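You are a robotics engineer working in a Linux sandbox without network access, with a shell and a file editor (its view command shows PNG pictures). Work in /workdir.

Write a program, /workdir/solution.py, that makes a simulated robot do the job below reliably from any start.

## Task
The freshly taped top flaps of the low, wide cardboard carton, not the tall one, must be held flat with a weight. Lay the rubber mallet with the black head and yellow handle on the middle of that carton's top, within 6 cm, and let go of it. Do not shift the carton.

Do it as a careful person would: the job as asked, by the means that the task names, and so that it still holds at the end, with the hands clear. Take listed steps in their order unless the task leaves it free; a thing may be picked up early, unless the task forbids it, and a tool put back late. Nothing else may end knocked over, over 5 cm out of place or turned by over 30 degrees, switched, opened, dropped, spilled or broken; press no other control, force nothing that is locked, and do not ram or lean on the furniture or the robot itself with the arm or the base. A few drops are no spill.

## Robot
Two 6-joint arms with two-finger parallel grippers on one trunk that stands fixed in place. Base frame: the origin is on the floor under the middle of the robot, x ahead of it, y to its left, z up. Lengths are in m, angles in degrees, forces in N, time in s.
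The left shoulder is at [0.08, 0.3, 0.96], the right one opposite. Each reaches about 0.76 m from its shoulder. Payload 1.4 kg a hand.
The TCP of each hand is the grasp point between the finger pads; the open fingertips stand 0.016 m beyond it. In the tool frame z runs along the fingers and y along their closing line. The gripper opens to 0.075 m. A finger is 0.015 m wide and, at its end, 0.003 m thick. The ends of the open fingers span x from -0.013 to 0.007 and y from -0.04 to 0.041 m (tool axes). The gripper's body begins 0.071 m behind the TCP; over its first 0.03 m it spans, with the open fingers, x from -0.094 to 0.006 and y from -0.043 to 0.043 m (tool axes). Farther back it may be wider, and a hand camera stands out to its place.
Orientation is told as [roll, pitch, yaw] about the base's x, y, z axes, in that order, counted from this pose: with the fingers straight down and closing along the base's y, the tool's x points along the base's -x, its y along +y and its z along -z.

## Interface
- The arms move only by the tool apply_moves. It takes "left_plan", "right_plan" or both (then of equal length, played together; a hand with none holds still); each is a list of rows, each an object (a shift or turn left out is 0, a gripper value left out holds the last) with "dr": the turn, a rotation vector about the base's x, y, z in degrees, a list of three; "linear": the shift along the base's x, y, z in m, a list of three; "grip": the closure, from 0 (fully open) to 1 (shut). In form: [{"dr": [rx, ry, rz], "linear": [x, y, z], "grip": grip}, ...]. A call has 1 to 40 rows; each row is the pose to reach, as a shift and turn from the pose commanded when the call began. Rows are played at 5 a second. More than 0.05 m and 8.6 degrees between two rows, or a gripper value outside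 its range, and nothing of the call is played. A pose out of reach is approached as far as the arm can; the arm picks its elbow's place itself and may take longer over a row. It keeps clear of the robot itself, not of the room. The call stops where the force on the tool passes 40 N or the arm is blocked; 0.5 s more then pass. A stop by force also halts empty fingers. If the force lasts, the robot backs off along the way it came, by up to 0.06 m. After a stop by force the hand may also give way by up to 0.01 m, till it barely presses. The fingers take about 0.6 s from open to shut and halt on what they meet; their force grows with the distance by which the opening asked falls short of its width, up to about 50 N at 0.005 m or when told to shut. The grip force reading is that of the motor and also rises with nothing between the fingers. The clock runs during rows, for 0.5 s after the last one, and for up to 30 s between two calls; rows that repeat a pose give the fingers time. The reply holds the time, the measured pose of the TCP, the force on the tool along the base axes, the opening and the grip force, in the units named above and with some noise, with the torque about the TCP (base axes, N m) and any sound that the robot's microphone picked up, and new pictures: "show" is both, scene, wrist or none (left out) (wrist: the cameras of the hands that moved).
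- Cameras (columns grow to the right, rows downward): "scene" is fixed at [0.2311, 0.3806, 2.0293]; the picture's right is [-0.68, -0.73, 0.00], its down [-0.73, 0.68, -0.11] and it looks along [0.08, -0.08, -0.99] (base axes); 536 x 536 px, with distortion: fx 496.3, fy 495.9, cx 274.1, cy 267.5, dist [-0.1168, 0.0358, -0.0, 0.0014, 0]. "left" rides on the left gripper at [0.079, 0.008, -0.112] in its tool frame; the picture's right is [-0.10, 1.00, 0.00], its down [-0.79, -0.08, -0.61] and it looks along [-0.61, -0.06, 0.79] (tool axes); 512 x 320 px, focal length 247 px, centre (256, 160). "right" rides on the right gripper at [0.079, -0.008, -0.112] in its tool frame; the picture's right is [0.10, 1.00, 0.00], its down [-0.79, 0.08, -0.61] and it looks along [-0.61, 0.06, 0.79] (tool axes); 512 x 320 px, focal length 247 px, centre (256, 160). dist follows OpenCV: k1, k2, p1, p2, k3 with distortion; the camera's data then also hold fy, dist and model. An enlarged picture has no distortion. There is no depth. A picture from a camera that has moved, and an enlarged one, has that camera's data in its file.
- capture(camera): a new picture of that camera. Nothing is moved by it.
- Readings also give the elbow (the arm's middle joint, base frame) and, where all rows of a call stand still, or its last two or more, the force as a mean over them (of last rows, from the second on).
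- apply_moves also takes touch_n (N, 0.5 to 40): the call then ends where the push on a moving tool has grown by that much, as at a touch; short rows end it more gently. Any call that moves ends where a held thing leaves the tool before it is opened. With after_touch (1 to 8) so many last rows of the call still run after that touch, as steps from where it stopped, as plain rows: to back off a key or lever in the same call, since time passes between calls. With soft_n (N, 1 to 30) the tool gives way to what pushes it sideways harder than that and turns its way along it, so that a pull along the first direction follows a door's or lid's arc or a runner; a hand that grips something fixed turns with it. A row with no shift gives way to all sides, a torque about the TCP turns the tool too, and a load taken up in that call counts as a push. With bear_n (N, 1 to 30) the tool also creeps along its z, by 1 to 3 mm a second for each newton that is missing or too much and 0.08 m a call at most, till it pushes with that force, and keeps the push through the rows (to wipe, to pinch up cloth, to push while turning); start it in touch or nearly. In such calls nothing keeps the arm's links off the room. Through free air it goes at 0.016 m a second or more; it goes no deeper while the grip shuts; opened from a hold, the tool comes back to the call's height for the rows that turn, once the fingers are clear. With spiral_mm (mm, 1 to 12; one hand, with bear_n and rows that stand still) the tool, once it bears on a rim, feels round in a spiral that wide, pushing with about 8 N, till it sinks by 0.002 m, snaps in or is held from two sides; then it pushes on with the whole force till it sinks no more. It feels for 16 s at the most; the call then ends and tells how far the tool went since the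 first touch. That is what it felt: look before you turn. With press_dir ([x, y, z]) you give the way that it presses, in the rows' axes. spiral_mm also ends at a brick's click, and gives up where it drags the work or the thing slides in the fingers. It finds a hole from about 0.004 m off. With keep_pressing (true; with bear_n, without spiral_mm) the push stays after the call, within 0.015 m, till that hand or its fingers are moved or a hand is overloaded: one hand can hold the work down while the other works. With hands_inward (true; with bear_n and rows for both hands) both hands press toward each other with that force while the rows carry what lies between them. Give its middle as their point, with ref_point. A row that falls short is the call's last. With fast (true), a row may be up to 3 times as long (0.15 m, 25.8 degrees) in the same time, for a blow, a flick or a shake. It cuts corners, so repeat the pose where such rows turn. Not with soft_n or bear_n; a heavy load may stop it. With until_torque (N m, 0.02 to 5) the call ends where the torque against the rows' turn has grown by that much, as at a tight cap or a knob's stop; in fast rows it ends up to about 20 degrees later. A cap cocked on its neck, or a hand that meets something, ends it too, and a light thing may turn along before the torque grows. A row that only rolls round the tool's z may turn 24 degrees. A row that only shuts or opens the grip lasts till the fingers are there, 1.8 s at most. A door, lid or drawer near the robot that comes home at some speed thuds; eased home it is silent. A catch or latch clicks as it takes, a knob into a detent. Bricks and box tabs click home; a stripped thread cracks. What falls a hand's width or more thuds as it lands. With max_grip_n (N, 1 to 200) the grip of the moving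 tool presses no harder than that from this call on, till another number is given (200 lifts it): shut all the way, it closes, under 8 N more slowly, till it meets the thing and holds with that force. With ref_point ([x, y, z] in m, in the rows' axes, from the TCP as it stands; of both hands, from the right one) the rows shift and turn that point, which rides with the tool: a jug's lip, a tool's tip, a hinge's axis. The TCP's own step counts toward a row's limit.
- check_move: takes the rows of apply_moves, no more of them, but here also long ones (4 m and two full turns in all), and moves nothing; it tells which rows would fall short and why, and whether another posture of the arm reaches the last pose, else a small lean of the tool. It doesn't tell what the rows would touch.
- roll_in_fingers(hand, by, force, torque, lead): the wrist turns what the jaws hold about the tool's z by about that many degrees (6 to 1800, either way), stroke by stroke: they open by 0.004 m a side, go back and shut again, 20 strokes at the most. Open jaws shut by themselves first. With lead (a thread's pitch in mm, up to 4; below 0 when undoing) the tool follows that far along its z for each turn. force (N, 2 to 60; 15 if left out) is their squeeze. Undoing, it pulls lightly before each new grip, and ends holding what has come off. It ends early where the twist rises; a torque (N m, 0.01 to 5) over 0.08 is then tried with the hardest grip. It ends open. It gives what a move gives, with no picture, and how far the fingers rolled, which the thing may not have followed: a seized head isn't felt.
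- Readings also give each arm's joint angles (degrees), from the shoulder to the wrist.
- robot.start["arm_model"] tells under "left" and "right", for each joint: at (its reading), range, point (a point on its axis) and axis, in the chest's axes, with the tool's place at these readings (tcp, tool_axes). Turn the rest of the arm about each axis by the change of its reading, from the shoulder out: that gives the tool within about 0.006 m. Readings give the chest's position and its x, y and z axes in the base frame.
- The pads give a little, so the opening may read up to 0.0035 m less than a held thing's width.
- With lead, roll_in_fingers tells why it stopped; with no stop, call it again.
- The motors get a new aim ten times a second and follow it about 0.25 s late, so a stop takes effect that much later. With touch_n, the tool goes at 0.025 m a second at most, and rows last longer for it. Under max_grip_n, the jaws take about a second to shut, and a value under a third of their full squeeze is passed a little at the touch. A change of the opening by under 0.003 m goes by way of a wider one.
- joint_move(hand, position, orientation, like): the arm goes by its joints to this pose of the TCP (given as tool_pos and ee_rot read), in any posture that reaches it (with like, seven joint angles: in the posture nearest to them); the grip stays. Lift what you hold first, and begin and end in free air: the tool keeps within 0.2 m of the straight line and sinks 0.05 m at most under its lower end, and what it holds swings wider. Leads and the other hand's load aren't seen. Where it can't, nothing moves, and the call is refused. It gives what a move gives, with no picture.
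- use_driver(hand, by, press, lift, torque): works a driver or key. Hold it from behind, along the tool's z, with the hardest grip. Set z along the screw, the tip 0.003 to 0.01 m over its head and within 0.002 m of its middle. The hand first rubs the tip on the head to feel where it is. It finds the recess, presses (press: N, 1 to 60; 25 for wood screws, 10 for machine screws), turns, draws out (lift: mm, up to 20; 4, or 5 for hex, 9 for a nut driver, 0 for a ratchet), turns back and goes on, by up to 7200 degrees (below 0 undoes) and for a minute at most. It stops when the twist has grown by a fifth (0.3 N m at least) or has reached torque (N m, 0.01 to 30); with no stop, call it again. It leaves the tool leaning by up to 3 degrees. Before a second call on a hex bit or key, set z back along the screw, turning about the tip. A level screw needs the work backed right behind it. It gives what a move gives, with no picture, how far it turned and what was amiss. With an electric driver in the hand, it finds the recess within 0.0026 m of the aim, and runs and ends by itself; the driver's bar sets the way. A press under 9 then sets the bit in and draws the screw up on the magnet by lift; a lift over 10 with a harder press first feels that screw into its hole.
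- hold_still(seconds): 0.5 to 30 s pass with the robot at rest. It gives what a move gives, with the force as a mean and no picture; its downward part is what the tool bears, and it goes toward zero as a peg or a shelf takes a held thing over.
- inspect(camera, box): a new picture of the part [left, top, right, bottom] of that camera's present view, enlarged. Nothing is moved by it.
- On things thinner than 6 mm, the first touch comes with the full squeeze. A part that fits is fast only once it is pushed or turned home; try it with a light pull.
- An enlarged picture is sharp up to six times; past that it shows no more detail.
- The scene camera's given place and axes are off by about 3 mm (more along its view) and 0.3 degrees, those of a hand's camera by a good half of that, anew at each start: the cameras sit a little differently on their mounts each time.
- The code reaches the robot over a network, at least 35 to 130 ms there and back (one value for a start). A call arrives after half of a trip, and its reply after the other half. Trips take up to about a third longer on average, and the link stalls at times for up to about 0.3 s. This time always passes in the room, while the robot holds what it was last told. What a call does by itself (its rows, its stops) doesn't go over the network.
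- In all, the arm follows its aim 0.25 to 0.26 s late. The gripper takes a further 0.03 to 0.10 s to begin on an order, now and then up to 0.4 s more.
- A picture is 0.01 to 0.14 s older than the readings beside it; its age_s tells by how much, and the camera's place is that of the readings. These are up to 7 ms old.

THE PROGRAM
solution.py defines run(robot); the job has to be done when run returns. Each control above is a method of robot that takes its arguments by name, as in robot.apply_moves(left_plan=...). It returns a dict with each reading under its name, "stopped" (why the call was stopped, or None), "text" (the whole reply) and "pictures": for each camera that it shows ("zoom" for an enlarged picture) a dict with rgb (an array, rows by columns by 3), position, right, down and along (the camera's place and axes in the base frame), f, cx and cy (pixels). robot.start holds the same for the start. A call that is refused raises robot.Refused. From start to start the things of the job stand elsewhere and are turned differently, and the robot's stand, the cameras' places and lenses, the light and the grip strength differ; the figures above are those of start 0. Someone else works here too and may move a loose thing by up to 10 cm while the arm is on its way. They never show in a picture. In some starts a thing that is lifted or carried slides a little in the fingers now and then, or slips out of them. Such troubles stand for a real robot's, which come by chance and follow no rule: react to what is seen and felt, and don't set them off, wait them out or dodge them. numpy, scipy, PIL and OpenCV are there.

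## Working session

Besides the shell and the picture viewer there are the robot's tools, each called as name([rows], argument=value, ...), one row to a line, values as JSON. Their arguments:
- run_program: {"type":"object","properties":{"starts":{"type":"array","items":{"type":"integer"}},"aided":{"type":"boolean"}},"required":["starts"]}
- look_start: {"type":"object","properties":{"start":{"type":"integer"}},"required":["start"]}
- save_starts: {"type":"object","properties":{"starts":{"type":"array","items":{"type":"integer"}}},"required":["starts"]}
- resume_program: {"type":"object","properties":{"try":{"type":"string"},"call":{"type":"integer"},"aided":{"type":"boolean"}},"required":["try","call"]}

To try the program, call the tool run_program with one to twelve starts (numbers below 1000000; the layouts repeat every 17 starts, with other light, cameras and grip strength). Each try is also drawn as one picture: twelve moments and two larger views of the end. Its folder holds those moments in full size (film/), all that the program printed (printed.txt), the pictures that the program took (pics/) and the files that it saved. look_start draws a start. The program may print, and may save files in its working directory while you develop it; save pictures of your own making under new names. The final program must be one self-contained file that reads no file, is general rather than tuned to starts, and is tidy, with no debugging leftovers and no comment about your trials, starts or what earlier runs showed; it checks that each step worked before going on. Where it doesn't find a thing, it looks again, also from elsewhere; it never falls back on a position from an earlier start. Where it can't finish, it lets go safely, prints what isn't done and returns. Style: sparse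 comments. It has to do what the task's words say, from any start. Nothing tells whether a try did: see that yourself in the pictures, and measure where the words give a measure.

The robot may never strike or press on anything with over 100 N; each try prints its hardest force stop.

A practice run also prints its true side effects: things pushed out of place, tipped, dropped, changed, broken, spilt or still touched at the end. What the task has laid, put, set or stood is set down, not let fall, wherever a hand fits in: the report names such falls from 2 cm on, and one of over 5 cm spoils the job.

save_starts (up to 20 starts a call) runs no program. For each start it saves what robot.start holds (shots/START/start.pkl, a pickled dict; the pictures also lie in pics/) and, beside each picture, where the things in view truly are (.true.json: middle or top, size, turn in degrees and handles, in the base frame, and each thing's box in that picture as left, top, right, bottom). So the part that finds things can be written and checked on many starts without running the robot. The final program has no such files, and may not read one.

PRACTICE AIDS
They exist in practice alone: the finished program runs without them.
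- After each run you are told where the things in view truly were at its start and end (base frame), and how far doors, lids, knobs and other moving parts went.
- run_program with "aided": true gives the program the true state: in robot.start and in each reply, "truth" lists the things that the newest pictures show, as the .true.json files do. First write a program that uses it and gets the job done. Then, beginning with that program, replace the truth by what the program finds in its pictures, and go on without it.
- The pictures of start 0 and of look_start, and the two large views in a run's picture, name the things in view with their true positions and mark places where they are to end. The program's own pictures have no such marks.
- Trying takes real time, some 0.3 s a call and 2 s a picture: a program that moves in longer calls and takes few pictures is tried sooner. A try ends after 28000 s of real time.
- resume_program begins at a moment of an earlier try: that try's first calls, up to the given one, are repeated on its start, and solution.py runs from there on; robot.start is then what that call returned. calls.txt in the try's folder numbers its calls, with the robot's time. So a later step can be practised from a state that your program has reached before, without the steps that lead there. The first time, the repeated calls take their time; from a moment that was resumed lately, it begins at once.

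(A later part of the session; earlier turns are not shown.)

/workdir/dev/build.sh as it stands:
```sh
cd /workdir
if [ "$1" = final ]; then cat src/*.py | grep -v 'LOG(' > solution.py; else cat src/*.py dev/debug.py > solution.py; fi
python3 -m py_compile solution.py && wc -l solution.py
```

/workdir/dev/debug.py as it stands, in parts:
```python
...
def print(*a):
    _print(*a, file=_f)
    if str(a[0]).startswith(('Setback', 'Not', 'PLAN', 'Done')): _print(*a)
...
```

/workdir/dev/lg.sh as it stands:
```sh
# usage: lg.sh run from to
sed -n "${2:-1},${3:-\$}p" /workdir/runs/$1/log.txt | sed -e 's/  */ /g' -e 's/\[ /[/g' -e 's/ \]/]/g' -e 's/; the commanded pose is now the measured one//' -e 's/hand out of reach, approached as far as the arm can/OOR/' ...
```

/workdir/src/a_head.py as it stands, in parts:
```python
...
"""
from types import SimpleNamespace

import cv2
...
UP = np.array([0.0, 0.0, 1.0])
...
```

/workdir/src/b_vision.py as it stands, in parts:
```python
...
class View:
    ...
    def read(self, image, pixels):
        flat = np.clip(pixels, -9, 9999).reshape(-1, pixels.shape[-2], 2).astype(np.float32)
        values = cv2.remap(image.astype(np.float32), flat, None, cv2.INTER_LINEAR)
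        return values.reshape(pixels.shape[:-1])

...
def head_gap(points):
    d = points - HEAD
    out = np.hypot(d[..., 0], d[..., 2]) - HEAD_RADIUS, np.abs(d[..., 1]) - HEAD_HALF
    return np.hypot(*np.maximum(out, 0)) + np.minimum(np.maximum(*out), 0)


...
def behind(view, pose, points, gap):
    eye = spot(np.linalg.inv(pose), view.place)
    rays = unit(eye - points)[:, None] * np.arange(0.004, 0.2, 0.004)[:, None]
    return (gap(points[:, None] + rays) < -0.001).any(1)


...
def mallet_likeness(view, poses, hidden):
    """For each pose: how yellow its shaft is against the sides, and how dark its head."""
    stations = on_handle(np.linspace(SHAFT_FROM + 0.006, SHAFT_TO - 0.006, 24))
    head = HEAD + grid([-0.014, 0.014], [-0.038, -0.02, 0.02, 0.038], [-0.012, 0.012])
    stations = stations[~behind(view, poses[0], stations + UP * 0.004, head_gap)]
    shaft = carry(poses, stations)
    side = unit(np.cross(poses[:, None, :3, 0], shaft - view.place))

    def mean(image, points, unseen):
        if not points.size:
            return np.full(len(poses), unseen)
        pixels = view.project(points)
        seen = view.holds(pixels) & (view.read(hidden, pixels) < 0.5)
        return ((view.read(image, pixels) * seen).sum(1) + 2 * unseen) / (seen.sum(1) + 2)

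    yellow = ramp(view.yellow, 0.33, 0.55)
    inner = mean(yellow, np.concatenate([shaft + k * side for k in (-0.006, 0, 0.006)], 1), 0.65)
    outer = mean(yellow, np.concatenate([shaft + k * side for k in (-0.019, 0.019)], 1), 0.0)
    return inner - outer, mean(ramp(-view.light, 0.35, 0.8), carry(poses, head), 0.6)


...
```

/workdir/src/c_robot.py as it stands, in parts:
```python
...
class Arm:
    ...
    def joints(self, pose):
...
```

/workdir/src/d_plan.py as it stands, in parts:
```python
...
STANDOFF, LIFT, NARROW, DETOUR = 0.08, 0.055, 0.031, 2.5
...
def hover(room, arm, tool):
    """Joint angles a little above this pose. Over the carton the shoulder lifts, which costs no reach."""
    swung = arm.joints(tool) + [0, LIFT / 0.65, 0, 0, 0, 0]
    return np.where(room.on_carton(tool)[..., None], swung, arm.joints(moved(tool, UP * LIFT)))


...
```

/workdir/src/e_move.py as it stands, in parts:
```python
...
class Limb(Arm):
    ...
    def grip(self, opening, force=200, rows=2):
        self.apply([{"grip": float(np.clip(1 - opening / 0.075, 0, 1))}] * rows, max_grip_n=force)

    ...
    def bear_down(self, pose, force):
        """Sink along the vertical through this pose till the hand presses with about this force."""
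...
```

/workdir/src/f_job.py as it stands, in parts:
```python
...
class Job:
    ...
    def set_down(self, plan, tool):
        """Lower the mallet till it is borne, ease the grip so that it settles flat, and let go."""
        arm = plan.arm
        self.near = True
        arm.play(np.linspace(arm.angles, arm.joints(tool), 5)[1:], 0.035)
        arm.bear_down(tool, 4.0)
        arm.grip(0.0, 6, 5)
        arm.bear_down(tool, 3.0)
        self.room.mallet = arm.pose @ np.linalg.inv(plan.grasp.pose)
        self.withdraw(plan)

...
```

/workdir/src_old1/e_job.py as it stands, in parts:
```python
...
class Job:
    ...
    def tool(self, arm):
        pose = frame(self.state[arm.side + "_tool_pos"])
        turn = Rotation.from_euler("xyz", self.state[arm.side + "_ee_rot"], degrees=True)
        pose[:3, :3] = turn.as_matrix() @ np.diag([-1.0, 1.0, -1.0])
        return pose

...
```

View /workdir/v.png

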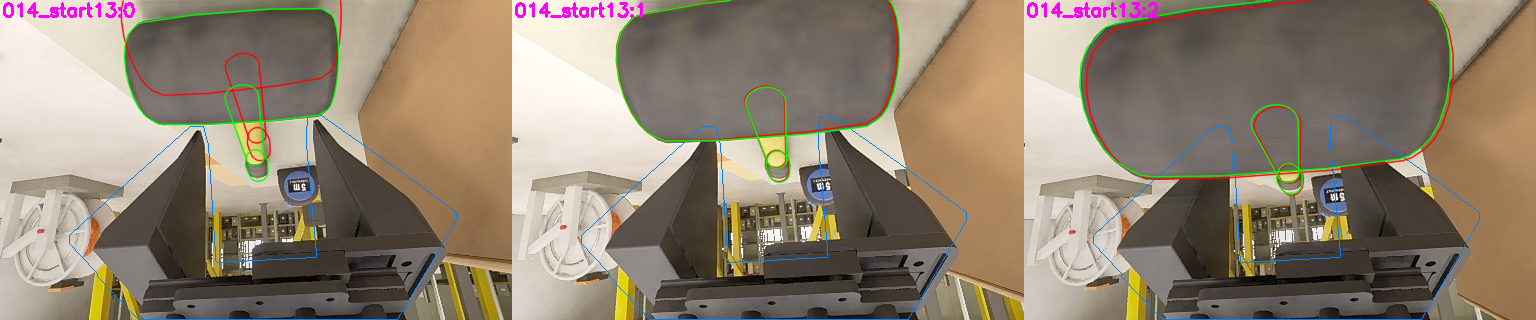

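```bash
cd /workdir; python3 - <<'E'
import re
def sub(f,a,b):
    s=open(f).read(); assert s.count(a)==1,(f,a,s.count(a)); open(f,'w').write(s.replace(a,b))
sub('src/b_vision.py',"stations = stations[~behind(view, poses[0], stations + UP * 0.004, head_gap)]","stations = stations[~behind(view, poses[0], stations, lambda p: head_gap(p) - 0.004)]")
sub('src/d_plan.py',"""    swung = arm.joints(tool) + [0, LIFT / 0.65, 0, 0, 0, 0]
""","""    swung = arm.joints(tool)
    swung[..., 1] += LIFT / np.minimum(np.linalg.norm(tool[..., :2, 3] - arm.base[:2], axis=-1), 0.65)
""")
sub('src/f_job.py',"""        arm.grip(0.0, 6, 5)
        arm.bear_down(tool, 3.0)
""","""        with suppress(Setback):  # settling in the fingers may read as a slip
            arm.grip(0.0, 6, 5)
            arm.bear_down(tool, 3.0)
""")
sub('src/a_head.py',"from types import SimpleNamespace\n","from contextlib import suppress\nfrom types import SimpleNamespace\n")
E
sh dev/build.sh; cat dev/t11.py; cat dev/lib.py; cat dev/sv.py
```

```text
1203 solution.py
exec(open('dev/lib.py').read())
from multiprocessing import Pool
def one(s):
    d,T=load(s); v=View(d['pictures']['scene'])
    c=find_carton(v,0.937)
    if c is None: return s,'no carton'
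    m=find_mallet(v,c)
    if m is None: return s,'no mallet'
    t=T['rubber mallet']
    return s,((spot(m,on_handle(0))-t['centre'])*1000).round(),round((np.degrees(heading(m))-t['yaw']+180)%360-180,1),lies_flat(m)
with Pool(4) as p:
    for r in p.map(one,range(57)): print(*r,end=' | ')
p=pic(sorted(glob.glob('runs/010_start16/pics/*scene.png'))[-1]); v=View(p); c=find_carton(v,0.937); m=find_mallet(v,c); print(); print(spot(m,on_handle(0)),np.degrees(heading(m)),lies_flat(m))
import glob,pickle,json,time,sys
for f in sorted(glob.glob('/workdir/src/*.py')): exec(compile(open(f).read(),f,'exec'))
np.set_printoptions(precision=3,suppress=True,linewidth=200)
def load(s):
    d=pickle.load(open(f'/workdir/shots/{s}/start.pkl','rb'))
    T={t['name']:t for t in json.load(open(f'/workdir/shots/{s}/pics/000_scene.true.json'))['things']}
    return d,T
def pic(path):
    c=json.load(open(path[:-4]+'.json')); c['rgb']=cv2.imread(path)[:,:,::-1]; return c
def tpose(t,z): return frame([*t['centre'][:2],z],UP*np.radians(t['yaw']))
def draw(view,im,parts,col,k=1):
    for p in parts:
        px=(view.project(p)+0.5)*k-0.5
        cv2.polylines(im,[cv2.convexHull((np.clip(px,-3000,3000)*16).astype(np.int32))],True,col,1,cv2.LINE_AA,4)
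def tile(ims,n):
    ims=list(ims); 
    while len(ims)%n: ims.append(ims[0]*0)
    return np.vstack([np.hstack(ims[i:i+n]) for i in range(0,len(ims),n)])

def LOG(*a): pass
def gname(g):
    ax = unit(np.array([1.0, 0.0, SLOPE]))
    return "lean %d tilt %d %s s %.3f" % (round(np.degrees(g.lean)), round(np.degrees(np.arcsin(g.pose[:3, 2] @ ax))), "cam-head" if g.pose[0, 0] > 0 else "cam-tail", g.pose[0, 3])
exec(open('dev/lib.py').read())
import os
def sights(run): 
    L=pickle.load(open(glob.glob(f'runs/{run}*/sights.pkl')[0],'rb')); return L
if __name__=='__main__':
    ims=[]
    for a in sys.argv[1:]:
        run,idx=a.split(':'); L=sights(run)
        for i in (eval('['+idx+']') if idx else range(len(L))):
            e=L[i]; v=View(e['view']); im=np.clip((e['view']['rgb'][:,:,::-1]/255.)**0.6*255,0,255).astype(np.uint8).copy()
            m=hand_mask(v,e['tool'],e['gap'] or 0.07); cv2.drawContours(im,cv2.findContours(m,cv2.RETR_LIST,cv2.CHAIN_APPROX_SIMPLE)[0],-1,(255,128,0),1)
            draw(v,im,[carry(e['prior'],p) for p in mallet_parts()],(0,0,255)); draw(v,im,[carry(e['fit'],p) for p in mallet_parts()],(0,255,0))
            cv2.putText(im,f'{run}:{i}',(2,16),0,.6,(255,0,255),2); ims.append(im)
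    cv2.imwrite('v.png',tile(ims,3))
```

run_program(starts=[1,2,3,4,5,6,7,8,10,12,14,15], aided=true)

```text
start 1: the program ran to its end; ended at 87 s after 37 calls; force stops 0; side effects: none; picture: runs/015_start1/film.png
truly, at the start (base frame, m): rubber mallet middle [0.435, 0.167, 0.819], turned -99.0 degrees; carton middle [0.731, 0.089, 0.859], turned -94.0 degrees; tape measure middle [0.5, -0.171, 0.823], turned 180.0 degrees
truly, at the end (base frame, m): rubber mallet middle [0.736, 0.119, 0.956], turned -117.0 degrees; carton middle [0.731, 0.089, 0.859], turned -94.0 degrees; tape measure middle [0.5, -0.171, 0.823], turned 180.0 degrees
PLAN left lean 54 tilt 0 cam-head s 0.087 cost 4.4 roll 0 [0.742 0.119 0.917] -120
Done: the mallet lies 3.2 cm from the middle of the low carton's top.

start 2: the program ran to its end; ended at 77 s after 37 calls; force stops 0; side effects: none; picture: runs/015_start2/film.png
truly, at the start (base frame, m): rubber mallet middle [0.477, 0.304, 0.819], turned -166.0 degrees; carton middle [0.472, 0.582, 0.859], turned -179.0 degrees
truly, at the end (base frame, m): rubber mallet middle [0.497, 0.551, 0.956], turned 150.0 degrees; carton middle [0.472, 0.582, 0.859], turned -179.0 degrees
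PLAN left lean -24 tilt 0 cam-head s 0.087 cost 2.1 roll 0 [0.497 0.567 0.931] 152
Done: the mallet lies 4.0 cm from the middle of the low carton's top.

start 3: the program ran to its end; ended at 85 s after 36 calls; force stops 0; side effects: none; picture: runs/015_start3/film.png
truly, at the start (base frame, m): rubber mallet middle [0.559, -0.123, 0.819], turned 124.0 degrees; carton middle [0.803, 0.066, 0.859], turned -128.0 degrees; tape measure middle [0.741, -0.246, 0.823], turned -135.0 degrees
truly, at the end (base frame, m): rubber mallet middle [0.766, 0.065, 0.956], turned 83.0 degrees; carton middle [0.803, 0.066, 0.859], turned -128.0 degrees
PLAN left lean -54 tilt -18 cam-head s 0.075 cost 9.3 roll 10 [0.772 0.065 0.926] 80
Done: the mallet lies 3.7 cm from the middle of the low carton's top.

start 4: the program ran to its end; ended at 75 s after 33 calls; force stops 0; side effects: none; picture: runs/015_start4/film.png
truly, at the start (base frame, m): rubber mallet middle [0.45, -0.069, 0.819], turned 125.0 degrees; carton middle [0.675, 0.191, 0.859], turned 52.0 degrees; tape measure middle [0.652, -0.228, 0.823], turned -135.0 degrees
truly, at the end (base frame, m): rubber mallet middle [0.668, 0.164, 0.956], turned 108.0 degrees; carton middle [0.675, 0.191, 0.859], turned 52.0 degrees; tape measure middle [0.652, -0.228, 0.823], turned -135.0 degrees
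PLAN left lean -34 tilt -9 cam-head s 0.083 cost 2.7 roll 0 [0.673 0.162 0.922] 108
Done: the mallet lies 2.7 cm from the middle of the low carton's top.

start 5: the program ran to its end; ended at 107 s after 41 calls; force stops 0; side effects: none; picture: runs/015_start5/film.png
truly, at the start (base frame, m): rubber mallet middle [0.408, -0.131, 0.819], turned 149.0 degrees; carton middle [0.648, 0.077, 0.859], turned -56.0 degrees; tape measure middle [0.652, -0.298, 0.823], turned -135.0 degrees
truly, at the end (base frame, m): rubber mallet middle [0.656, 0.047, 0.956], turned 135.0 degrees; carton middle [0.648, 0.077, 0.859], turned -56.0 degrees
PLAN left lean 34 tilt 0 cam-head s 0.087 cost 2.6 roll 0 [0.66  0.109 0.918] -120
Setback: something has been moved
PLAN right lean -54 tilt 0 cam-head s 0.087 cost 3.5 roll 0 [0.667 0.052 0.918] 136
Done: the mallet lies 3.1 cm from the middle of the low carton's top.

start 6: the program ran to its end; ended at 82 s after 35 calls; force stops 0; side effects: none; picture: runs/015_start6/film.png
truly, at the start (base frame, m): rubber mallet middle [0.747, -0.318, 0.819], turned -132.0 degrees; carton middle [0.592, -0.002, 0.859], turned -102.0 degrees
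truly, at the end (base frame, m): rubber mallet middle [0.578, 0.027, 0.956], turned -90.0 degrees; carton middle [0.592, -0.002, 0.859], turned -102.0 degrees
PLAN right lean 44 tilt -9 cam-head s 0.081 cost 4.6 roll 0 [0.583 0.026 0.928] -88
Done: the mallet lies 3.3 cm from the middle of the low carton's top.

start 7: the program ran to its end; ended at 82 s after 33 calls; force stops 0; side effects: none; picture: runs/015_start7/film.png
truly, at the start (base frame, m): rubber mallet middle [0.523, -0.141, 0.819], turned -45.0 degrees; carton middle [0.631, 0.062, 0.859], turned -43.0 degrees; tape measure middle [0.742, -0.318, 0.823], turned -135.0 degrees
truly, at the end (base frame, m): rubber mallet middle [0.608, 0.052, 0.956], turned -38.0 degrees; carton middle [0.631, 0.062, 0.859], turned -43.0 degrees
PLAN right lean 44 tilt 18 cam-head s 0.083 cost 5.1 roll 0 [0.61  0.065 0.927] -40
Done: the mallet lies 2.5 cm from the middle of the low carton's top.

start 8: the program ran to its end; ended at 80 s after 33 calls; force stops 0; side effects: none; picture: runs/015_start8/film.png
truly, at the start (base frame, m): rubber mallet middle [0.389, 0.016, 0.818], turned -42.0 degrees; carton middle [0.62, 0.176, 0.859], turned 149.0 degrees; tape measure middle [0.652, -0.158, 0.823], turned -135.0 degrees
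truly, at the end (base frame, m): rubber mallet middle [0.604, 0.197, 0.956], turned -54.0 degrees; carton middle [0.62, 0.176, 0.859], turned 149.0 degrees; tape measure middle [0.652, -0.158, 0.823], turned -135.0 degrees
PLAN left lean 24 tilt 28 cam-tail s 0.069 cost 5.3 roll 0 [0.605 0.189 0.915] -52
Done: the mallet lies 2.6 cm from the middle of the low carton's top.

start 10: the program ran to its end; ended at 103 s after 40 calls; force stops 0; side effects: none; picture: runs/015_start10/film.png
truly, at the start (base frame, m): rubber mallet middle [0.534, 0.245, 0.819], turned -174.0 degrees; carton middle [0.452, 0.508, 0.859], turned 176.0 degrees
truly, at the end (base frame, m): rubber mallet middle [0.457, 0.529, 0.956], turned -95.0 degrees; carton middle [0.452, 0.508, 0.859], turned 176.0 degrees
PLAN left lean -12 tilt -9 cam-head s 0.085 cost 1.8 roll 0 [0.471 0.48  0.932] 148
Setback: something has been moved
PLAN left lean 12 tilt -9 cam-head s 0.085 cost 1.9 roll 0 [0.457 0.532 0.932] -92
Done: the mallet lies 2.4 cm from the middle of the low carton's top.

start 12: the program ran to its end; ended at 107 s after 43 calls; force stops 0; side effects: none; picture: runs/015_start12/film.png
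truly, at the start (base frame, m): rubber mallet middle [0.476, -0.144, 0.819], turned -45.0 degrees; carton middle [0.618, 0.107, 0.859], turned -38.0 degrees; tape measure middle [0.688, -0.264, 0.823], turned -135.0 degrees
truly, at the end (base frame, m): rubber mallet middle [0.572, 0.105, 0.956], turned -51.0 degrees; carton middle [0.618, 0.107, 0.859], turned -38.0 degrees; tape measure middle [0.688, -0.264, 0.823], turned -135.0 degrees
PLAN right lean 44 tilt 18 cam-head s 0.083 cost 6.1 roll 0 [0.593 0.104 0.922] -40
Setback: something has been moved
PLAN right lean 24 tilt 28 cam-tail s 0.069 cost 8.9 roll 20 [0.594 0.105 0.93 ] -53
Done: the mallet lies 4.7 cm from the middle of the low carton's top.

start 14: the program ran to its end; ended at 175 s after 76 calls; force stops 0; side effects: none; picture: runs/015_start14/film.png
truly, at the start (base frame, m): rubber mallet middle [0.379, 0.0, 0.819], turned 97.0 degrees; carton middle [0.684, -0.165, 0.859], turned 72.0 degrees; tape measure middle [0.416, -0.35, 0.823], turned 180.0 degrees
truly, at the end (base frame, m): rubber mallet middle [0.684, -0.139, 0.956], turned -106.0 degrees; carton middle [0.684, -0.165, 0.859], turned 72.0 degrees; tape measure middle [0.416, -0.35, 0.823], turned 180.0 degrees
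PLAN left lean 12 tilt -9 cam-head s 0.085 cost 6.2 roll 0 [0.48  0.    0.788] -120
PLAN right lean 44 tilt 0 cam-head s 0.087 cost 2.6 roll 0 [ 0.689 -0.141  0.925] -108
Setback: something has been moved
PLAN right lean 44 tilt 0 cam-head s 0.087 cost 2.6 roll 0 [ 0.689 -0.141  0.926] -108
Done: the mallet lies 2.7 cm from the middle of the low carton's top.

start 15: the program ran to its end; ended at 140 s after 64 calls; force stops 0; side effects: none; picture: runs/015_start15/film.png
truly, at the start (base frame, m): rubber mallet middle [0.489, -0.066, 0.819], turned -7.0 degrees; carton middle [0.804, 0.081, 0.859], turned -40.0 degrees; tape measure middle [0.79, -0.27, 0.823], turned -135.0 degrees
truly, at the end (base frame, m): rubber mallet middle [0.775, 0.085, 0.956], turned 95.0 degrees; carton middle [0.804, 0.081, 0.859], turned -40.0 degrees
PLAN right lean 0 tilt 28 cam-tail s 0.075 cost 12.9 roll 0 [ 0.529 -0.124  0.787] 108
PLAN left lean -54 tilt -9 cam-head s 0.081 cost 7.4 roll 10 [0.779 0.083 0.928] 92
Done: the mallet lies 2.8 cm from the middle of the low carton's top.
```

```bash
cd /workdir; cat > dev/rep.py <<'E'
import re,sys,glob,numpy as np
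for d in sorted(sum([glob.glob(f'runs/{a}*') for a in sys.argv[1:]],[])):
    L=open(d+'/log.txt').read().split('\n')
    cars=[np.array(eval(re.search(r'\[.*?\]',l).group())) for l in L if 'T car' in l]
    F=[np.abs([int(x) for x in re.search(r'F \[(.*?)\]',l).group(1).split()]) for l in L if ' F [' in l]
    sg=np.array([[float(x) for x in re.search(r'ag (\S+) y (\S+) d (\S+)',l).groups()] for l in L if 'SIGHT' in l])
    gaps=[float(re.search(r'gap (\S+)',l).group(1)) for l in L if ' gap ' in l]
    held=[g for g in gaps if .012<g<.028]
    snd=[l for l in L if 'sound' in l]
    # mallet state just before each opening from a hold
    rel=[];last=None;pg=1
    for l in L:
        if 'T rub' in l: last=l
        m=re.search(r' gap (\S+)',l)
        if m:
            g=float(m.group(1))
            if .012<pg<.028 and g>.03 and last: rel.append('z%.3f t%s'%(eval(re.search(r'\[.*?\]',last).group())[2],re.search(r'tilt (\S+)',last).group(1)))
            pg=g
    print(d[5:],'car',(np.ptp(cars,axis=0)*1000).round() if cars else '', 'Fmax',np.linalg.norm(F,axis=1).max().round(),'sight min',sg.min(0) if len(sg) else '','held',(min(held),max(held)) if held else '','rel',rel,'stops',sum('stopped' in l for l in L),'OOR',sum('out of reach' in l for l in L),'snd',len(snd))
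E
python3 dev/rep.py 014 015
```

```text
014_start0 car [0. 0. 1.] Fmax 11.0 sight min [0.65 0.98 0.93] held (0.0226, 0.0235) rel ['z0.956 t3'] stops 2 OOR 0 snd 0
014_start11 car [0. 0. 1.] Fmax 13.0 sight min [0.51 0.92 0.93] held (0.0192, 0.0202) rel ['z0.957 t4'] stops 0 OOR 0 snd 0
014_start13 car [0. 0. 0.] Fmax 16.0 sight min [0.62 0.29 0.84] held (0.0197, 0.0204) rel ['z0.956 t0'] stops 2 OOR 0 snd 0
014_start9 car [0. 0. 1.] Fmax 13.0 sight min [0.67 0.87 0.94] held (0.0233, 0.024) rel ['z0.956 t0'] stops 0 OOR 0 snd 0
015_start1 car [0. 0. 1.] Fmax 16.0 sight min [0.75 0.73 0.75] held (0.0195, 0.0202) rel ['z0.956 t0'] stops 0 OOR 1 snd 0
015_start10 car [0. 0. 1.] Fmax 9.0 sight min [0.68 0.86 0.95] held (0.0227, 0.0233) rel ['z0.956 t0'] stops 0 OOR 0 snd 0
015_start12 car [0. 0. 0.] Fmax 20.0 sight min [0.66 0.99 0.8 ] held (0.0214, 0.0233) rel ['z0.956 t0'] stops 1 OOR 0 snd 0
015_start14 car [0. 0. 1.] Fmax 15.0 sight min [0.69 0.58 0.6 ] held (0.0204, 0.0234) rel ['z0.819 t0', 'z0.956 t0'] stops 0 OOR 1 snd 0
015_start15 car [0. 0. 1.] Fmax 16.0 sight min [0.59 0.86 0.92] held (0.0203, 0.0229) rel ['z0.819 t0', 'z0.956 t0'] stops 0 OOR 0 snd 0
015_start2 car [0. 0. 1.] Fmax 13.0 sight min [0.72 0.77 0.94] held (0.0226, 0.0229) rel ['z0.956 t0'] stops 0 OOR 0 snd 0
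015_start3 car [0. 0. 1.] Fmax 13.0 sight min [0.67 0.95 0.9 ] held (0.0198, 0.0206) rel ['z0.956 t0'] stops 0 OOR 0 snd 0
015_start4 car [0. 0. 0.] Fmax 15.0 sight min [0.65 0.88 0.93] held (0.0222, 0.0228) rel ['z0.957 t4'] stops 0 OOR 0 snd 0
015_start5 car [0. 0. 1.] Fmax 18.0 sight min [0.56 0.73 0.65] held (0.0194, 0.0202) rel ['z0.956 t0'] stops 0 OOR 0 snd 0
015_start6 car [0. 0. 1.] Fmax 16.0 sight min [0.71 0.94 0.86] held (0.0212, 0.0212) rel ['z0.956 t0'] stops 0 OOR 0 snd 0
015_start7 car [0. 0. 0.] Fmax 17.0 sight min [0.77 0.85 0.94] held (0.0205, 0.0216) rel ['z0.956 t0'] stops 0 OOR 0 snd 0
015_start8 car [0. 0. 0.] Fmax 18.0 sight min [0.56 0.99 0.92] held (0.0228, 0.0234) rel ['z0.956 t0'] stops 0 OOR 0 snd 0
```

```bash
cd /workdir; sh dev/lg.sh 015_start12
```

```text
 1 t14 l n12 [-111 159 147] [13 -39 34] -> [285 460 1032] [0 -40 35] F [1 0 1] gap 0.0751 lag [2 -1 0] q [-0.6 0.1 0.2 -0.4 0.4 -0.8] 
 T rub [0.476, -0.144, 0.819] yaw -45.0 tilt 0 z [0.79, 0.848]
 T car [0.618, 0.107, 0.859] yaw -38.0 tilt 0 z [0.79, 0.927]
 2 t16 r n9 [-61 -44 147] [-3 -41 -10] -> [334 -346 1030] [0 -40 -10] F [2 1 3] gap 0.0749 lag [-1 -1 1] q [-0.6 0.4 0.1 -0. 0.6 -0.2] 
 3 capture scene
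ROOM carton [0.624 0.108 0.922] 142 mallet [0.48 -0.143 0.785] -45 flat
PLAN right lean 44 tilt 18 cam-head s 0.083 cost 6.1 roll 0 [0.593 0.104 0.922] -40
 4 t28 r n2 [0 0 0] [0 0 0] -> [334 -346 1030] [0 -40 -10] F [1 1 1] gap 0.0411 lag [-1 -1 1] q [-0.5 0.3 -0. 0. 0.3 -0.2] 
 5 t34 r n27 [147 126 -157] [-84 -9 103] -> [481 -222 877] [-45 16 122] F [-1 -1 2] gap 0.0411 lag [0 1 -3] q [0.3 -0.6 0.1 -0.5 -0.4 -0.4] 
 T rub [0.53, -0.103, 0.819] yaw -38.0 tilt 0 z [0.79, 0.848]
 6 capture right
 SIGHT ag 0.66 y 0.99 d 0.89 shift [13. 64. -11.] turn [-1.3 -1.3 4.9]
 7 capture scene
Setback: something has been moved
 8 t42 r n27 [-148 -128 164] [84 8 -103] -> [334 -348 1035] [0 -40 -10] F [2 -1 0] gap 0.0411 lag [-1 -2 4] q [-0.5 0.6 -0.2 0.2 0.1 0.] 
 9 capture scene
ROOM carton [0.624 0.108 0.922] 142 mallet [0.534 -0.103 0.786] -38 flat
PLAN right lean 24 tilt 28 cam-tail s 0.069 cost 8.9 roll 20 [0.594 0.105 0.93] -53
 10 t54 r n2 [0 0 0] [0 0 0] -> [334 -348 1038] [0 -41 -10] F [2 0 1] gap 0.0503 lag [-1 -2 1] q [-0.5 0.2 -0. 0.2 0.1 0.1] 
 11 t59 r n15 [207 208 -166] [26 -1 -24] -> [536 -145 872] [27 -28 -51] F [-6 -3 0] gap 0.0503 lag [4 3 0] q [0.4 -0.7 -1. 0. -0.6 0.4] 
 12 capture right
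 SIGHT ag 0.72 y 0.99 d 0.88 shift [3. -5. -10.] turn [-3.3 2.7 -0.9]
 13 capture scene
 14 t61 r n5 [19 -8 -31] [-1 5 -1] -> [558 -149 844] [23 -27 -50] F [-3 0 1] gap 0.0503 lag [1 -1 -2] q [-0. -0.7 -1.1 1.1 -0.3 -0.] 
 15 capture right
 SIGHT ag 0.69 y 0.99 d 0.84 shift [2. -1. 2.] turn [-0.9 -0.7 -0.8]
 16 t63 r n4 [21 -2 -19] [-1 -1 0] -> [578 -148 825] [23 -28 -50] F [-6 -2 0] gap 0.0503 lag [1 -3 -3] q [-0.3 -0.5 -0.3 -0. -0.3 -0.2] 
 17 t64 r n2 [-8 -3 -5] [0 1 0] -> [572 -152 818] [22 -28 -50] F [4 2 -1] gap 0.0503 lag [0 -2 -1] q [-0.3 -0. -0. 0.3 0.2 0.1] 
 18 t65 r n2 [7 3 10] [1 -1 0] -> [577 -150 825] [23 -27 -50] F [-3 -1 0] gap 0.0503 lag [1 -1 3] q [-0.2 0.3 -0.1 0. 0.2 -0.] 
 19 capture right
 SIGHT ag 0.71 y 0.99 d 0.88 shift [-1. 1. 2.] turn [-0.4 -0.1 -0.5]
 20 t66 r n4 [4 3 -13] [-1 0 0] -> [582 -149 816] [22 -28 -50] F [-6 -1 2] gap 0.0503 lag [1 0 -2] q [0.2 -0.3 -0.1 -0.3 -0.5 -0.2] 
 21 t68 r n3 [6 -6 -9] [0 0 0] -> [586 -152 808] [22 -28 -50] F [-6 -1 1] gap 0.0503 lag [2 -3 -2] q [-0.2 -0.5 -0.4 -0.1 -0.4 -0.3] 
 22 t68 r n1 [1 2 -3] [1 0 0] -> [588 -151 808] [22 -28 -50] F [-6 0 2] gap 0.0503 lag [2 -2 -5] q [-0.2 -0.9 -0.6 -0.1 0. 0.2] 
 23 t69 r n1 [1 1 -2] [0 0 0] -> [588 -151 808] [22 -28 -50] F [-3 -1 3] gap 0.0499 lag [3 -1 -7] q [-0.3 -1. 0.1 -1.4 0.2 0.6] 
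 24 t70 r n3 [-6 -2 -8] [0 1 0] -> [588 -151 808] [22 -28 -50] F [-1 1 5] gap 0.0501 lag [-2 -2 -15] q [-0.3 -1.1 1.5 -2.2 0.3 0.6] 
 25 t71 r n1 [0 0 -2] [0 0 0] -> [587 -151 808] [22 -28 -50] F [0 0 6] gap 0.0499 lag [-2 -2 -17] q [-0.3 -1.6 0.9 -2. 0.4 0.6] 
 26 t72 r n2 [4 1 3] [0 0 0] -> [588 -151 807] [22 -28 -50] F [-10 -2 5] gap 0.0499 lag [2 -1 -14] q [-0.3 -1.9 -0. -1.8 0.4 0.6] 
 27 capture right
 SIGHT ag 0.79 y 0.99 d 0.80 shift [-0. 0. 1.] turn [0.2 0.4 -0.]
 28 t73 r n2 [0 0 0] [0 0 0] -> [592 -150 806] [23 -28 -51] F [-2 -1 3] gap 0.0309 lag [-2 -1 -12] q [-0.2 -1.5 -0.2 -0.2 0.4 0.6] 
 29 t74 r n2 [0 0 0] [0 0 0] -> [591 -150 805] [23 -28 -51] F [-5 -1 4] gap 0.0233 lag [-2 -1 -11] q [-0.2 -1.4 -0.3 -0.1 0.4 0.4] 
 30 t78 r n15 [20 5 113] [2 -7 0] -> [587 -152 861] [22 -27 -50] F [0 0 -8] gap 0.0233 lag [23 5 45] q [-0.1 3.1 -1.3 -3.4 -0.2 0.5] 
 T rub [0.525, -0.104, 0.875] yaw -38.0 tilt 2 z [0.841, 0.908]
 31 t81 r n10 [-6 -19 114] [1 -3 -5] -> [588 -171 975] [25 -29 -57] F [-2 -2 -8] gap 0.0233 lag [15 6 46] q [0.3 2.4 -2.6 -2.7 -0.4 0.5] 
 T rub [0.53, -0.121, 0.986] yaw -43.0 tilt 2 z [0.954, 1.018]
 32 t83 r n8 [18 94 19] [8 -7 -5] -> [604 -76 1001] [36 -26 -66] F [-11 -5 -9] gap 0.0233 lag [17 5 38] q [0.1 1.2 -2.1 -4.1 -1.2 0.5] 
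 T rub [0.548, -0.021, 1.014] yaw -48.0 tilt 12 z [0.975, 1.052]
 33 t86 r n11 [23 124 31] [11 -18 -3] -> [632 48 1018] [57 -23 -78] F [-14 -12 -8] gap 0.0233 lag [12 5 53] q [0.1 1.6 -1.5 -6.2 -1.5 0.9] 
 T rub [0.574, 0.104, 1.024] yaw -51.0 tilt 30 z [0.962, 1.086]
 34 capture scene
 35 t91 r n16 [-7 -3 -85] [-6 9 0] -> [625 44 956] [49 -26 -75] F [8 6 0] gap 0.0233 lag [13 6 30] q [0.1 0.7 -1.2 -4.1 -1.1 0.5] 
 T rub [0.568, 0.101, 0.963] yaw -50.0 tilt 22 z [0.909, 1.017]
 36 t94 r n12 [-17 -8 -60] [-6 9 2] -> [625 43 953] [48 -26 -74] F [-3 -2 3] gap 0.0232 lag [-5 -1 -27] q [0. -1.5 1.3 0.1 0.5 -0.4] 
 T rub [0.568, 0.102, 0.963] yaw -50.0 tilt 22 z [0.909, 1.016]
 37 t95 r n5 [0 0 0] [0 0 0] -> [625 44 945] [48 -26 -74] F [1 2 1] gap 0.0214 lag [-5 -2 -19] q [-0. -1.2 0.3 1.2 0.4 -0.6] stopped in row 5 (right hand): the held thing left the tool
 T rub [0.572, 0.105, 0.956] yaw -51.0 tilt 0 z [0.927, 0.985]
 38 t96 r n2 [0 0 0] [0 0 0] -> [630 48 950] [50 -26 -75] F [0 1 1] gap 0.0504 lag [-5 -3 -6] q [0. 0. 0.1 1.9 0. -0.2] 
 39 t98 r n8 [-8 -3 37] [2 -3 -1] -> [618 41 971] [51 -25 -75] F [7 5 1] gap 0.0503 lag [-2 0 10] q [0.2 1.6 1.4 -0.9 -0.6 0.4] 
 40 t100 r n4 [-19 -13 14] [-1 1 0] -> [600 27 988] [50 -25 -76] F [2 1 -1] gap 0.0503 lag [-3 2 8] q [0.4 0.8 0.1 0.4 -0.5 0.2] 
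 41 t101 r n5 [-7 1 35] [0 1 1] -> [591 28 1020] [49 -26 -75] F [1 0 -3] gap 0.0503 lag [-1 2 11] q [0.1 0.8 -0.5 0.2 0.2 -0.1] 
 42 t107 r n21 [-260 -375 2] [-39 18 35] -> [333 -347 1036] [2 -40 -11] F [3 0 4] gap 0.0503 lag [-4 2 -3] q [-0.1 0.5 0.8 0.3 0.6 -0.2] 
 43 capture scene
ROOM carton [0.624 0.108 0.921] 142 mallet [0.577 0.105 0.921] -51 flat
Done: the mallet lies 4.7 cm from the middle of the low carton's top.
```

run_program(starts=[16,17,18,19,20,21,22,23,24,25,26,27], aided=true)

```text
start 16: the program ran to its end; ended at 130 s after 63 calls; force stops 0; side effects: mallet on the floor; picture: runs/016_start16/film.png
truly, at the start (base frame, m): rubber mallet middle [0.487, -0.132, 0.819], turned 140.0 degrees; carton middle [0.783, 0.019, 0.859], turned 127.0 degrees; tape measure middle [0.742, -0.317, 0.823], turned -135.0 degrees
truly, at the end (base frame, m): rubber mallet middle [0.41, -0.864, 0.029], turned -65.0 degrees; carton middle [0.783, 0.019, 0.859], turned 127.0 degrees
PLAN right lean -44 tilt -9 cam-head s 0.081 cost 9.5 roll 20 [0.751 0.006 0.925] 129
Setback: the fingers do not hold the shaft
PLAN left lean -54 tilt -9 cam-head s 0.081 cost 8.0 roll 10 [0.76  0.029 0.921] 80
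Setback: stopped in row 2 (left hand): the held thing left the tool; the commanded pose is now the measured one
Not done: the mallet is not known to lie on the middle of the low carton, since the mallet and the low carton were not both found.

start 17: the program ran to its end; ended at 75 s after 32 calls; force stops 0; side effects: none; picture: runs/016_start17/film.png
truly, at the start (base frame, m): rubber mallet middle [0.433, 0.191, 0.819], turned -7.0 degrees; carton middle [0.404, 0.55, 0.859], turned -73.0 degrees; tape measure middle [0.655, 0.25, 0.823], turned -90.0 degrees
truly, at the end (base frame, m): rubber mallet middle [0.377, 0.547, 0.956], turned 32.0 degrees; carton middle [0.404, 0.55, 0.859], turned -73.0 degrees
PLAN left lean 0 tilt 28 cam-tail s 0.075 cost 3.4 roll 0 [0.387 0.544 0.921] 36
Done: the mallet lies 2.7 cm from the middle of the low carton's top.

start 18: the program ran to its end; ended at 121 s after 51 calls; force stops 0; side effects: none; picture: runs/016_start18/film.png
truly, at the start (base frame, m): rubber mallet middle [0.435, 0.167, 0.819], turned -99.0 degrees; carton middle [0.731, 0.089, 0.859], turned -94.0 degrees; tape measure middle [0.5, -0.171, 0.823], turned 180.0 degrees
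truly, at the end (base frame, m): rubber mallet middle [0.722, 0.124, 0.956], turned -95.0 degrees; carton middle [0.731, 0.089, 0.859], turned -94.0 degrees; tape measure middle [0.5, -0.171, 0.823], turned 180.0 degrees
PLAN left lean 54 tilt 0 cam-head s 0.087 cost 4.4 roll 0 [0.734 0.12  0.924] -128
Setback: the mallet was lost from sight
PLAN left lean 44 tilt 9 cam-head s 0.085 cost 6.2 roll 9 [0.73  0.122 0.929] -96
Done: the mallet lies 3.7 cm from the middle of the low carton's top.

start 19: the program ran to its end; ended at 75 s after 32 calls; force stops 0; side effects: none; picture: runs/016_start19/film.png
truly, at the start (base frame, m): rubber mallet middle [0.477, 0.304, 0.819], turned -166.0 degrees; carton middle [0.472, 0.588, 0.859], turned -180.0 degrees
truly, at the end (base frame, m): rubber mallet middle [0.457, 0.595, 0.956], turned -41.0 degrees; carton middle [0.472, 0.588, 0.859], turned -180.0 degrees
PLAN left lean 12 tilt 9 cam-head s 0.087 cost 1.7 roll 0 [0.451 0.607 0.918] -40
Done: the mallet lies 1.6 cm from the middle of the low carton's top.

start 20: the program ran to its end; ended at 90 s after 39 calls; force stops 0; side effects: none; picture: runs/016_start20/film.png
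truly, at the start (base frame, m): rubber mallet middle [0.559, -0.123, 0.819], turned 124.0 degrees; carton middle [0.803, 0.066, 0.859], turned -128.0 degrees; tape measure middle [0.741, -0.246, 0.823], turned -135.0 degrees
truly, at the end (base frame, m): rubber mallet middle [0.765, 0.058, 0.956], turned 89.0 degrees; carton middle [0.803, 0.066, 0.859], turned -128.0 degrees
PLAN left lean -54 tilt -18 cam-head s 0.075 cost 10.0 roll 9 [0.775 0.061 0.931] 84
Done: the mallet lies 3.8 cm from the middle of the low carton's top.

start 21: the program ran to its end; ended at 78 s after 35 calls; force stops 0; side effects: none; picture: runs/016_start21/film.png
truly, at the start (base frame, m): rubber mallet middle [0.45, -0.069, 0.819], turned 125.0 degrees; carton middle [0.675, 0.191, 0.859], turned 52.0 degrees; tape measure middle [0.652, -0.228, 0.823], turned -135.0 degrees
truly, at the end (base frame, m): rubber mallet middle [0.67, 0.163, 0.956], turned 104.0 degrees; carton middle [0.675, 0.191, 0.859], turned 52.0 degrees; tape measure middle [0.652, -0.228, 0.823], turned -135.0 degrees
PLAN left lean -34 tilt -9 cam-head s 0.083 cost 2.7 roll 0 [0.677 0.164 0.924] 104
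Done: the mallet lies 2.7 cm from the middle of the low carton's top.

start 22: the program ran to its end; ended at 82 s after 36 calls; force stops 0; side effects: none; picture: runs/016_start22/film.png
truly, at the start (base frame, m): rubber mallet middle [0.408, -0.131, 0.819], turned 149.0 degrees; carton middle [0.648, 0.077, 0.859], turned -56.0 degrees; tape measure middle [0.652, -0.298, 0.823], turned -135.0 degrees
truly, at the end (base frame, m): rubber mallet middle [0.651, 0.112, 0.956], turned -119.0 degrees; carton middle [0.648, 0.077, 0.859], turned -56.0 degrees
PLAN left lean 34 tilt 0 cam-head s 0.087 cost 2.6 roll 0 [0.656 0.106 0.924] -120
Done: the mallet lies 3.5 cm from the middle of the low carton's top.

start 23: the program ran to its end; ended at 80 s after 36 calls; force stops 0; side effects: none; picture: runs/016_start23/film.png
truly, at the start (base frame, m): rubber mallet middle [0.747, -0.318, 0.819], turned -132.0 degrees; carton middle [0.592, -0.002, 0.859], turned -102.0 degrees
truly, at the end (base frame, m): rubber mallet middle [0.58, 0.019, 0.956], turned -94.0 degrees; carton middle [0.592, -0.002, 0.859], turned -102.0 degrees
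PLAN right lean 44 tilt -9 cam-head s 0.081 cost 4.6 roll 0 [0.585 0.018 0.923] -92
Done: the mallet lies 2.6 cm from the middle of the low carton's top.

start 24: the program ran to its end; ended at 83 s after 37 calls; force stops 0; side effects: none; picture: runs/016_start24/film.png
truly, at the start (base frame, m): rubber mallet middle [0.523, -0.141, 0.819], turned -45.0 degrees; carton middle [0.631, 0.062, 0.859], turned -43.0 degrees; tape measure middle [0.742, -0.318, 0.823], turned -135.0 degrees
truly, at the end (base frame, m): rubber mallet middle [0.614, 0.047, 0.956], turned -38.0 degrees; carton middle [0.631, 0.062, 0.859], turned -43.0 degrees
PLAN right lean 34 tilt 28 cam-head s 0.081 cost 7.3 roll 10 [0.614 0.062 0.933] -40
Done: the mallet lies 2.3 cm from the middle of the low carton's top.

start 25: the program ran to its end; ended at 84 s after 35 calls; force stops 0; side effects: none; picture: runs/016_start25/film.png
truly, at the start (base frame, m): rubber mallet middle [0.389, 0.016, 0.818], turned -42.0 degrees; carton middle [0.62, 0.176, 0.859], turned 149.0 degrees; tape measure middle [0.652, -0.158, 0.823], turned -135.0 degrees
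truly, at the end (base frame, m): rubber mallet middle [0.598, 0.164, 0.956], turned -66.0 degrees; carton middle [0.62, 0.176, 0.859], turned 149.0 degrees; tape measure middle [0.652, -0.158, 0.823], turned -135.0 degrees
PLAN right lean 54 tilt 0 cam-head s 0.087 cost 5.0 roll 0 [0.605 0.158 0.92 ] -64
Done: the mallet lies 2.5 cm from the middle of the low carton's top.

start 26: the program ran to its end; ended at 75 s after 35 calls; force stops 0; side effects: none; picture: runs/016_start26/film.png
truly, at the start (base frame, m): rubber mallet middle [0.457, -0.202, 0.819], turned 140.0 degrees; carton middle [0.665, 0.105, 0.859], turned 44.0 degrees; tape measure middle [0.65, -0.297, 0.823], turned -135.0 degrees
truly, at the end (base frame, m): rubber mallet middle [0.641, 0.106, 0.956], turned -173.0 degrees; carton middle [0.665, 0.105, 0.859], turned 44.0 degrees
PLAN left lean 12 tilt -28 cam-head s 0.075 cost 4.7 roll 0 [0.643 0.112 0.919] -172
Done: the mallet lies 2.4 cm from the middle of the low carton's top.

start 27: the program ran to its end; ended at 121 s after 61 calls; force stops 0; side effects: none; picture: runs/016_start27/film.png
truly, at the start (base frame, m): rubber mallet middle [0.534, 0.245, 0.819], turned -174.0 degrees; carton middle [0.452, 0.508, 0.859], turned 176.0 degrees
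truly, at the end (base frame, m): rubber mallet middle [0.464, 0.512, 0.956], turned -151.0 degrees; carton middle [0.452, 0.508, 0.859], turned 176.0 degrees
PLAN left lean -12 tilt -9 cam-head s 0.085 cost 1.8 roll 0 [0.459 0.483 0.93 ] 148
Setback: stopped in row 13 (left hand): the held thing left the tool; the commanded pose is now the measured one
PLAN left lean 0 tilt -18 cam-head s 0.083 cost 2.9 roll 0 [0.47  0.521 0.93 ] -148
Done: the mallet lies 1.4 cm from the middle of the low carton's top.
```

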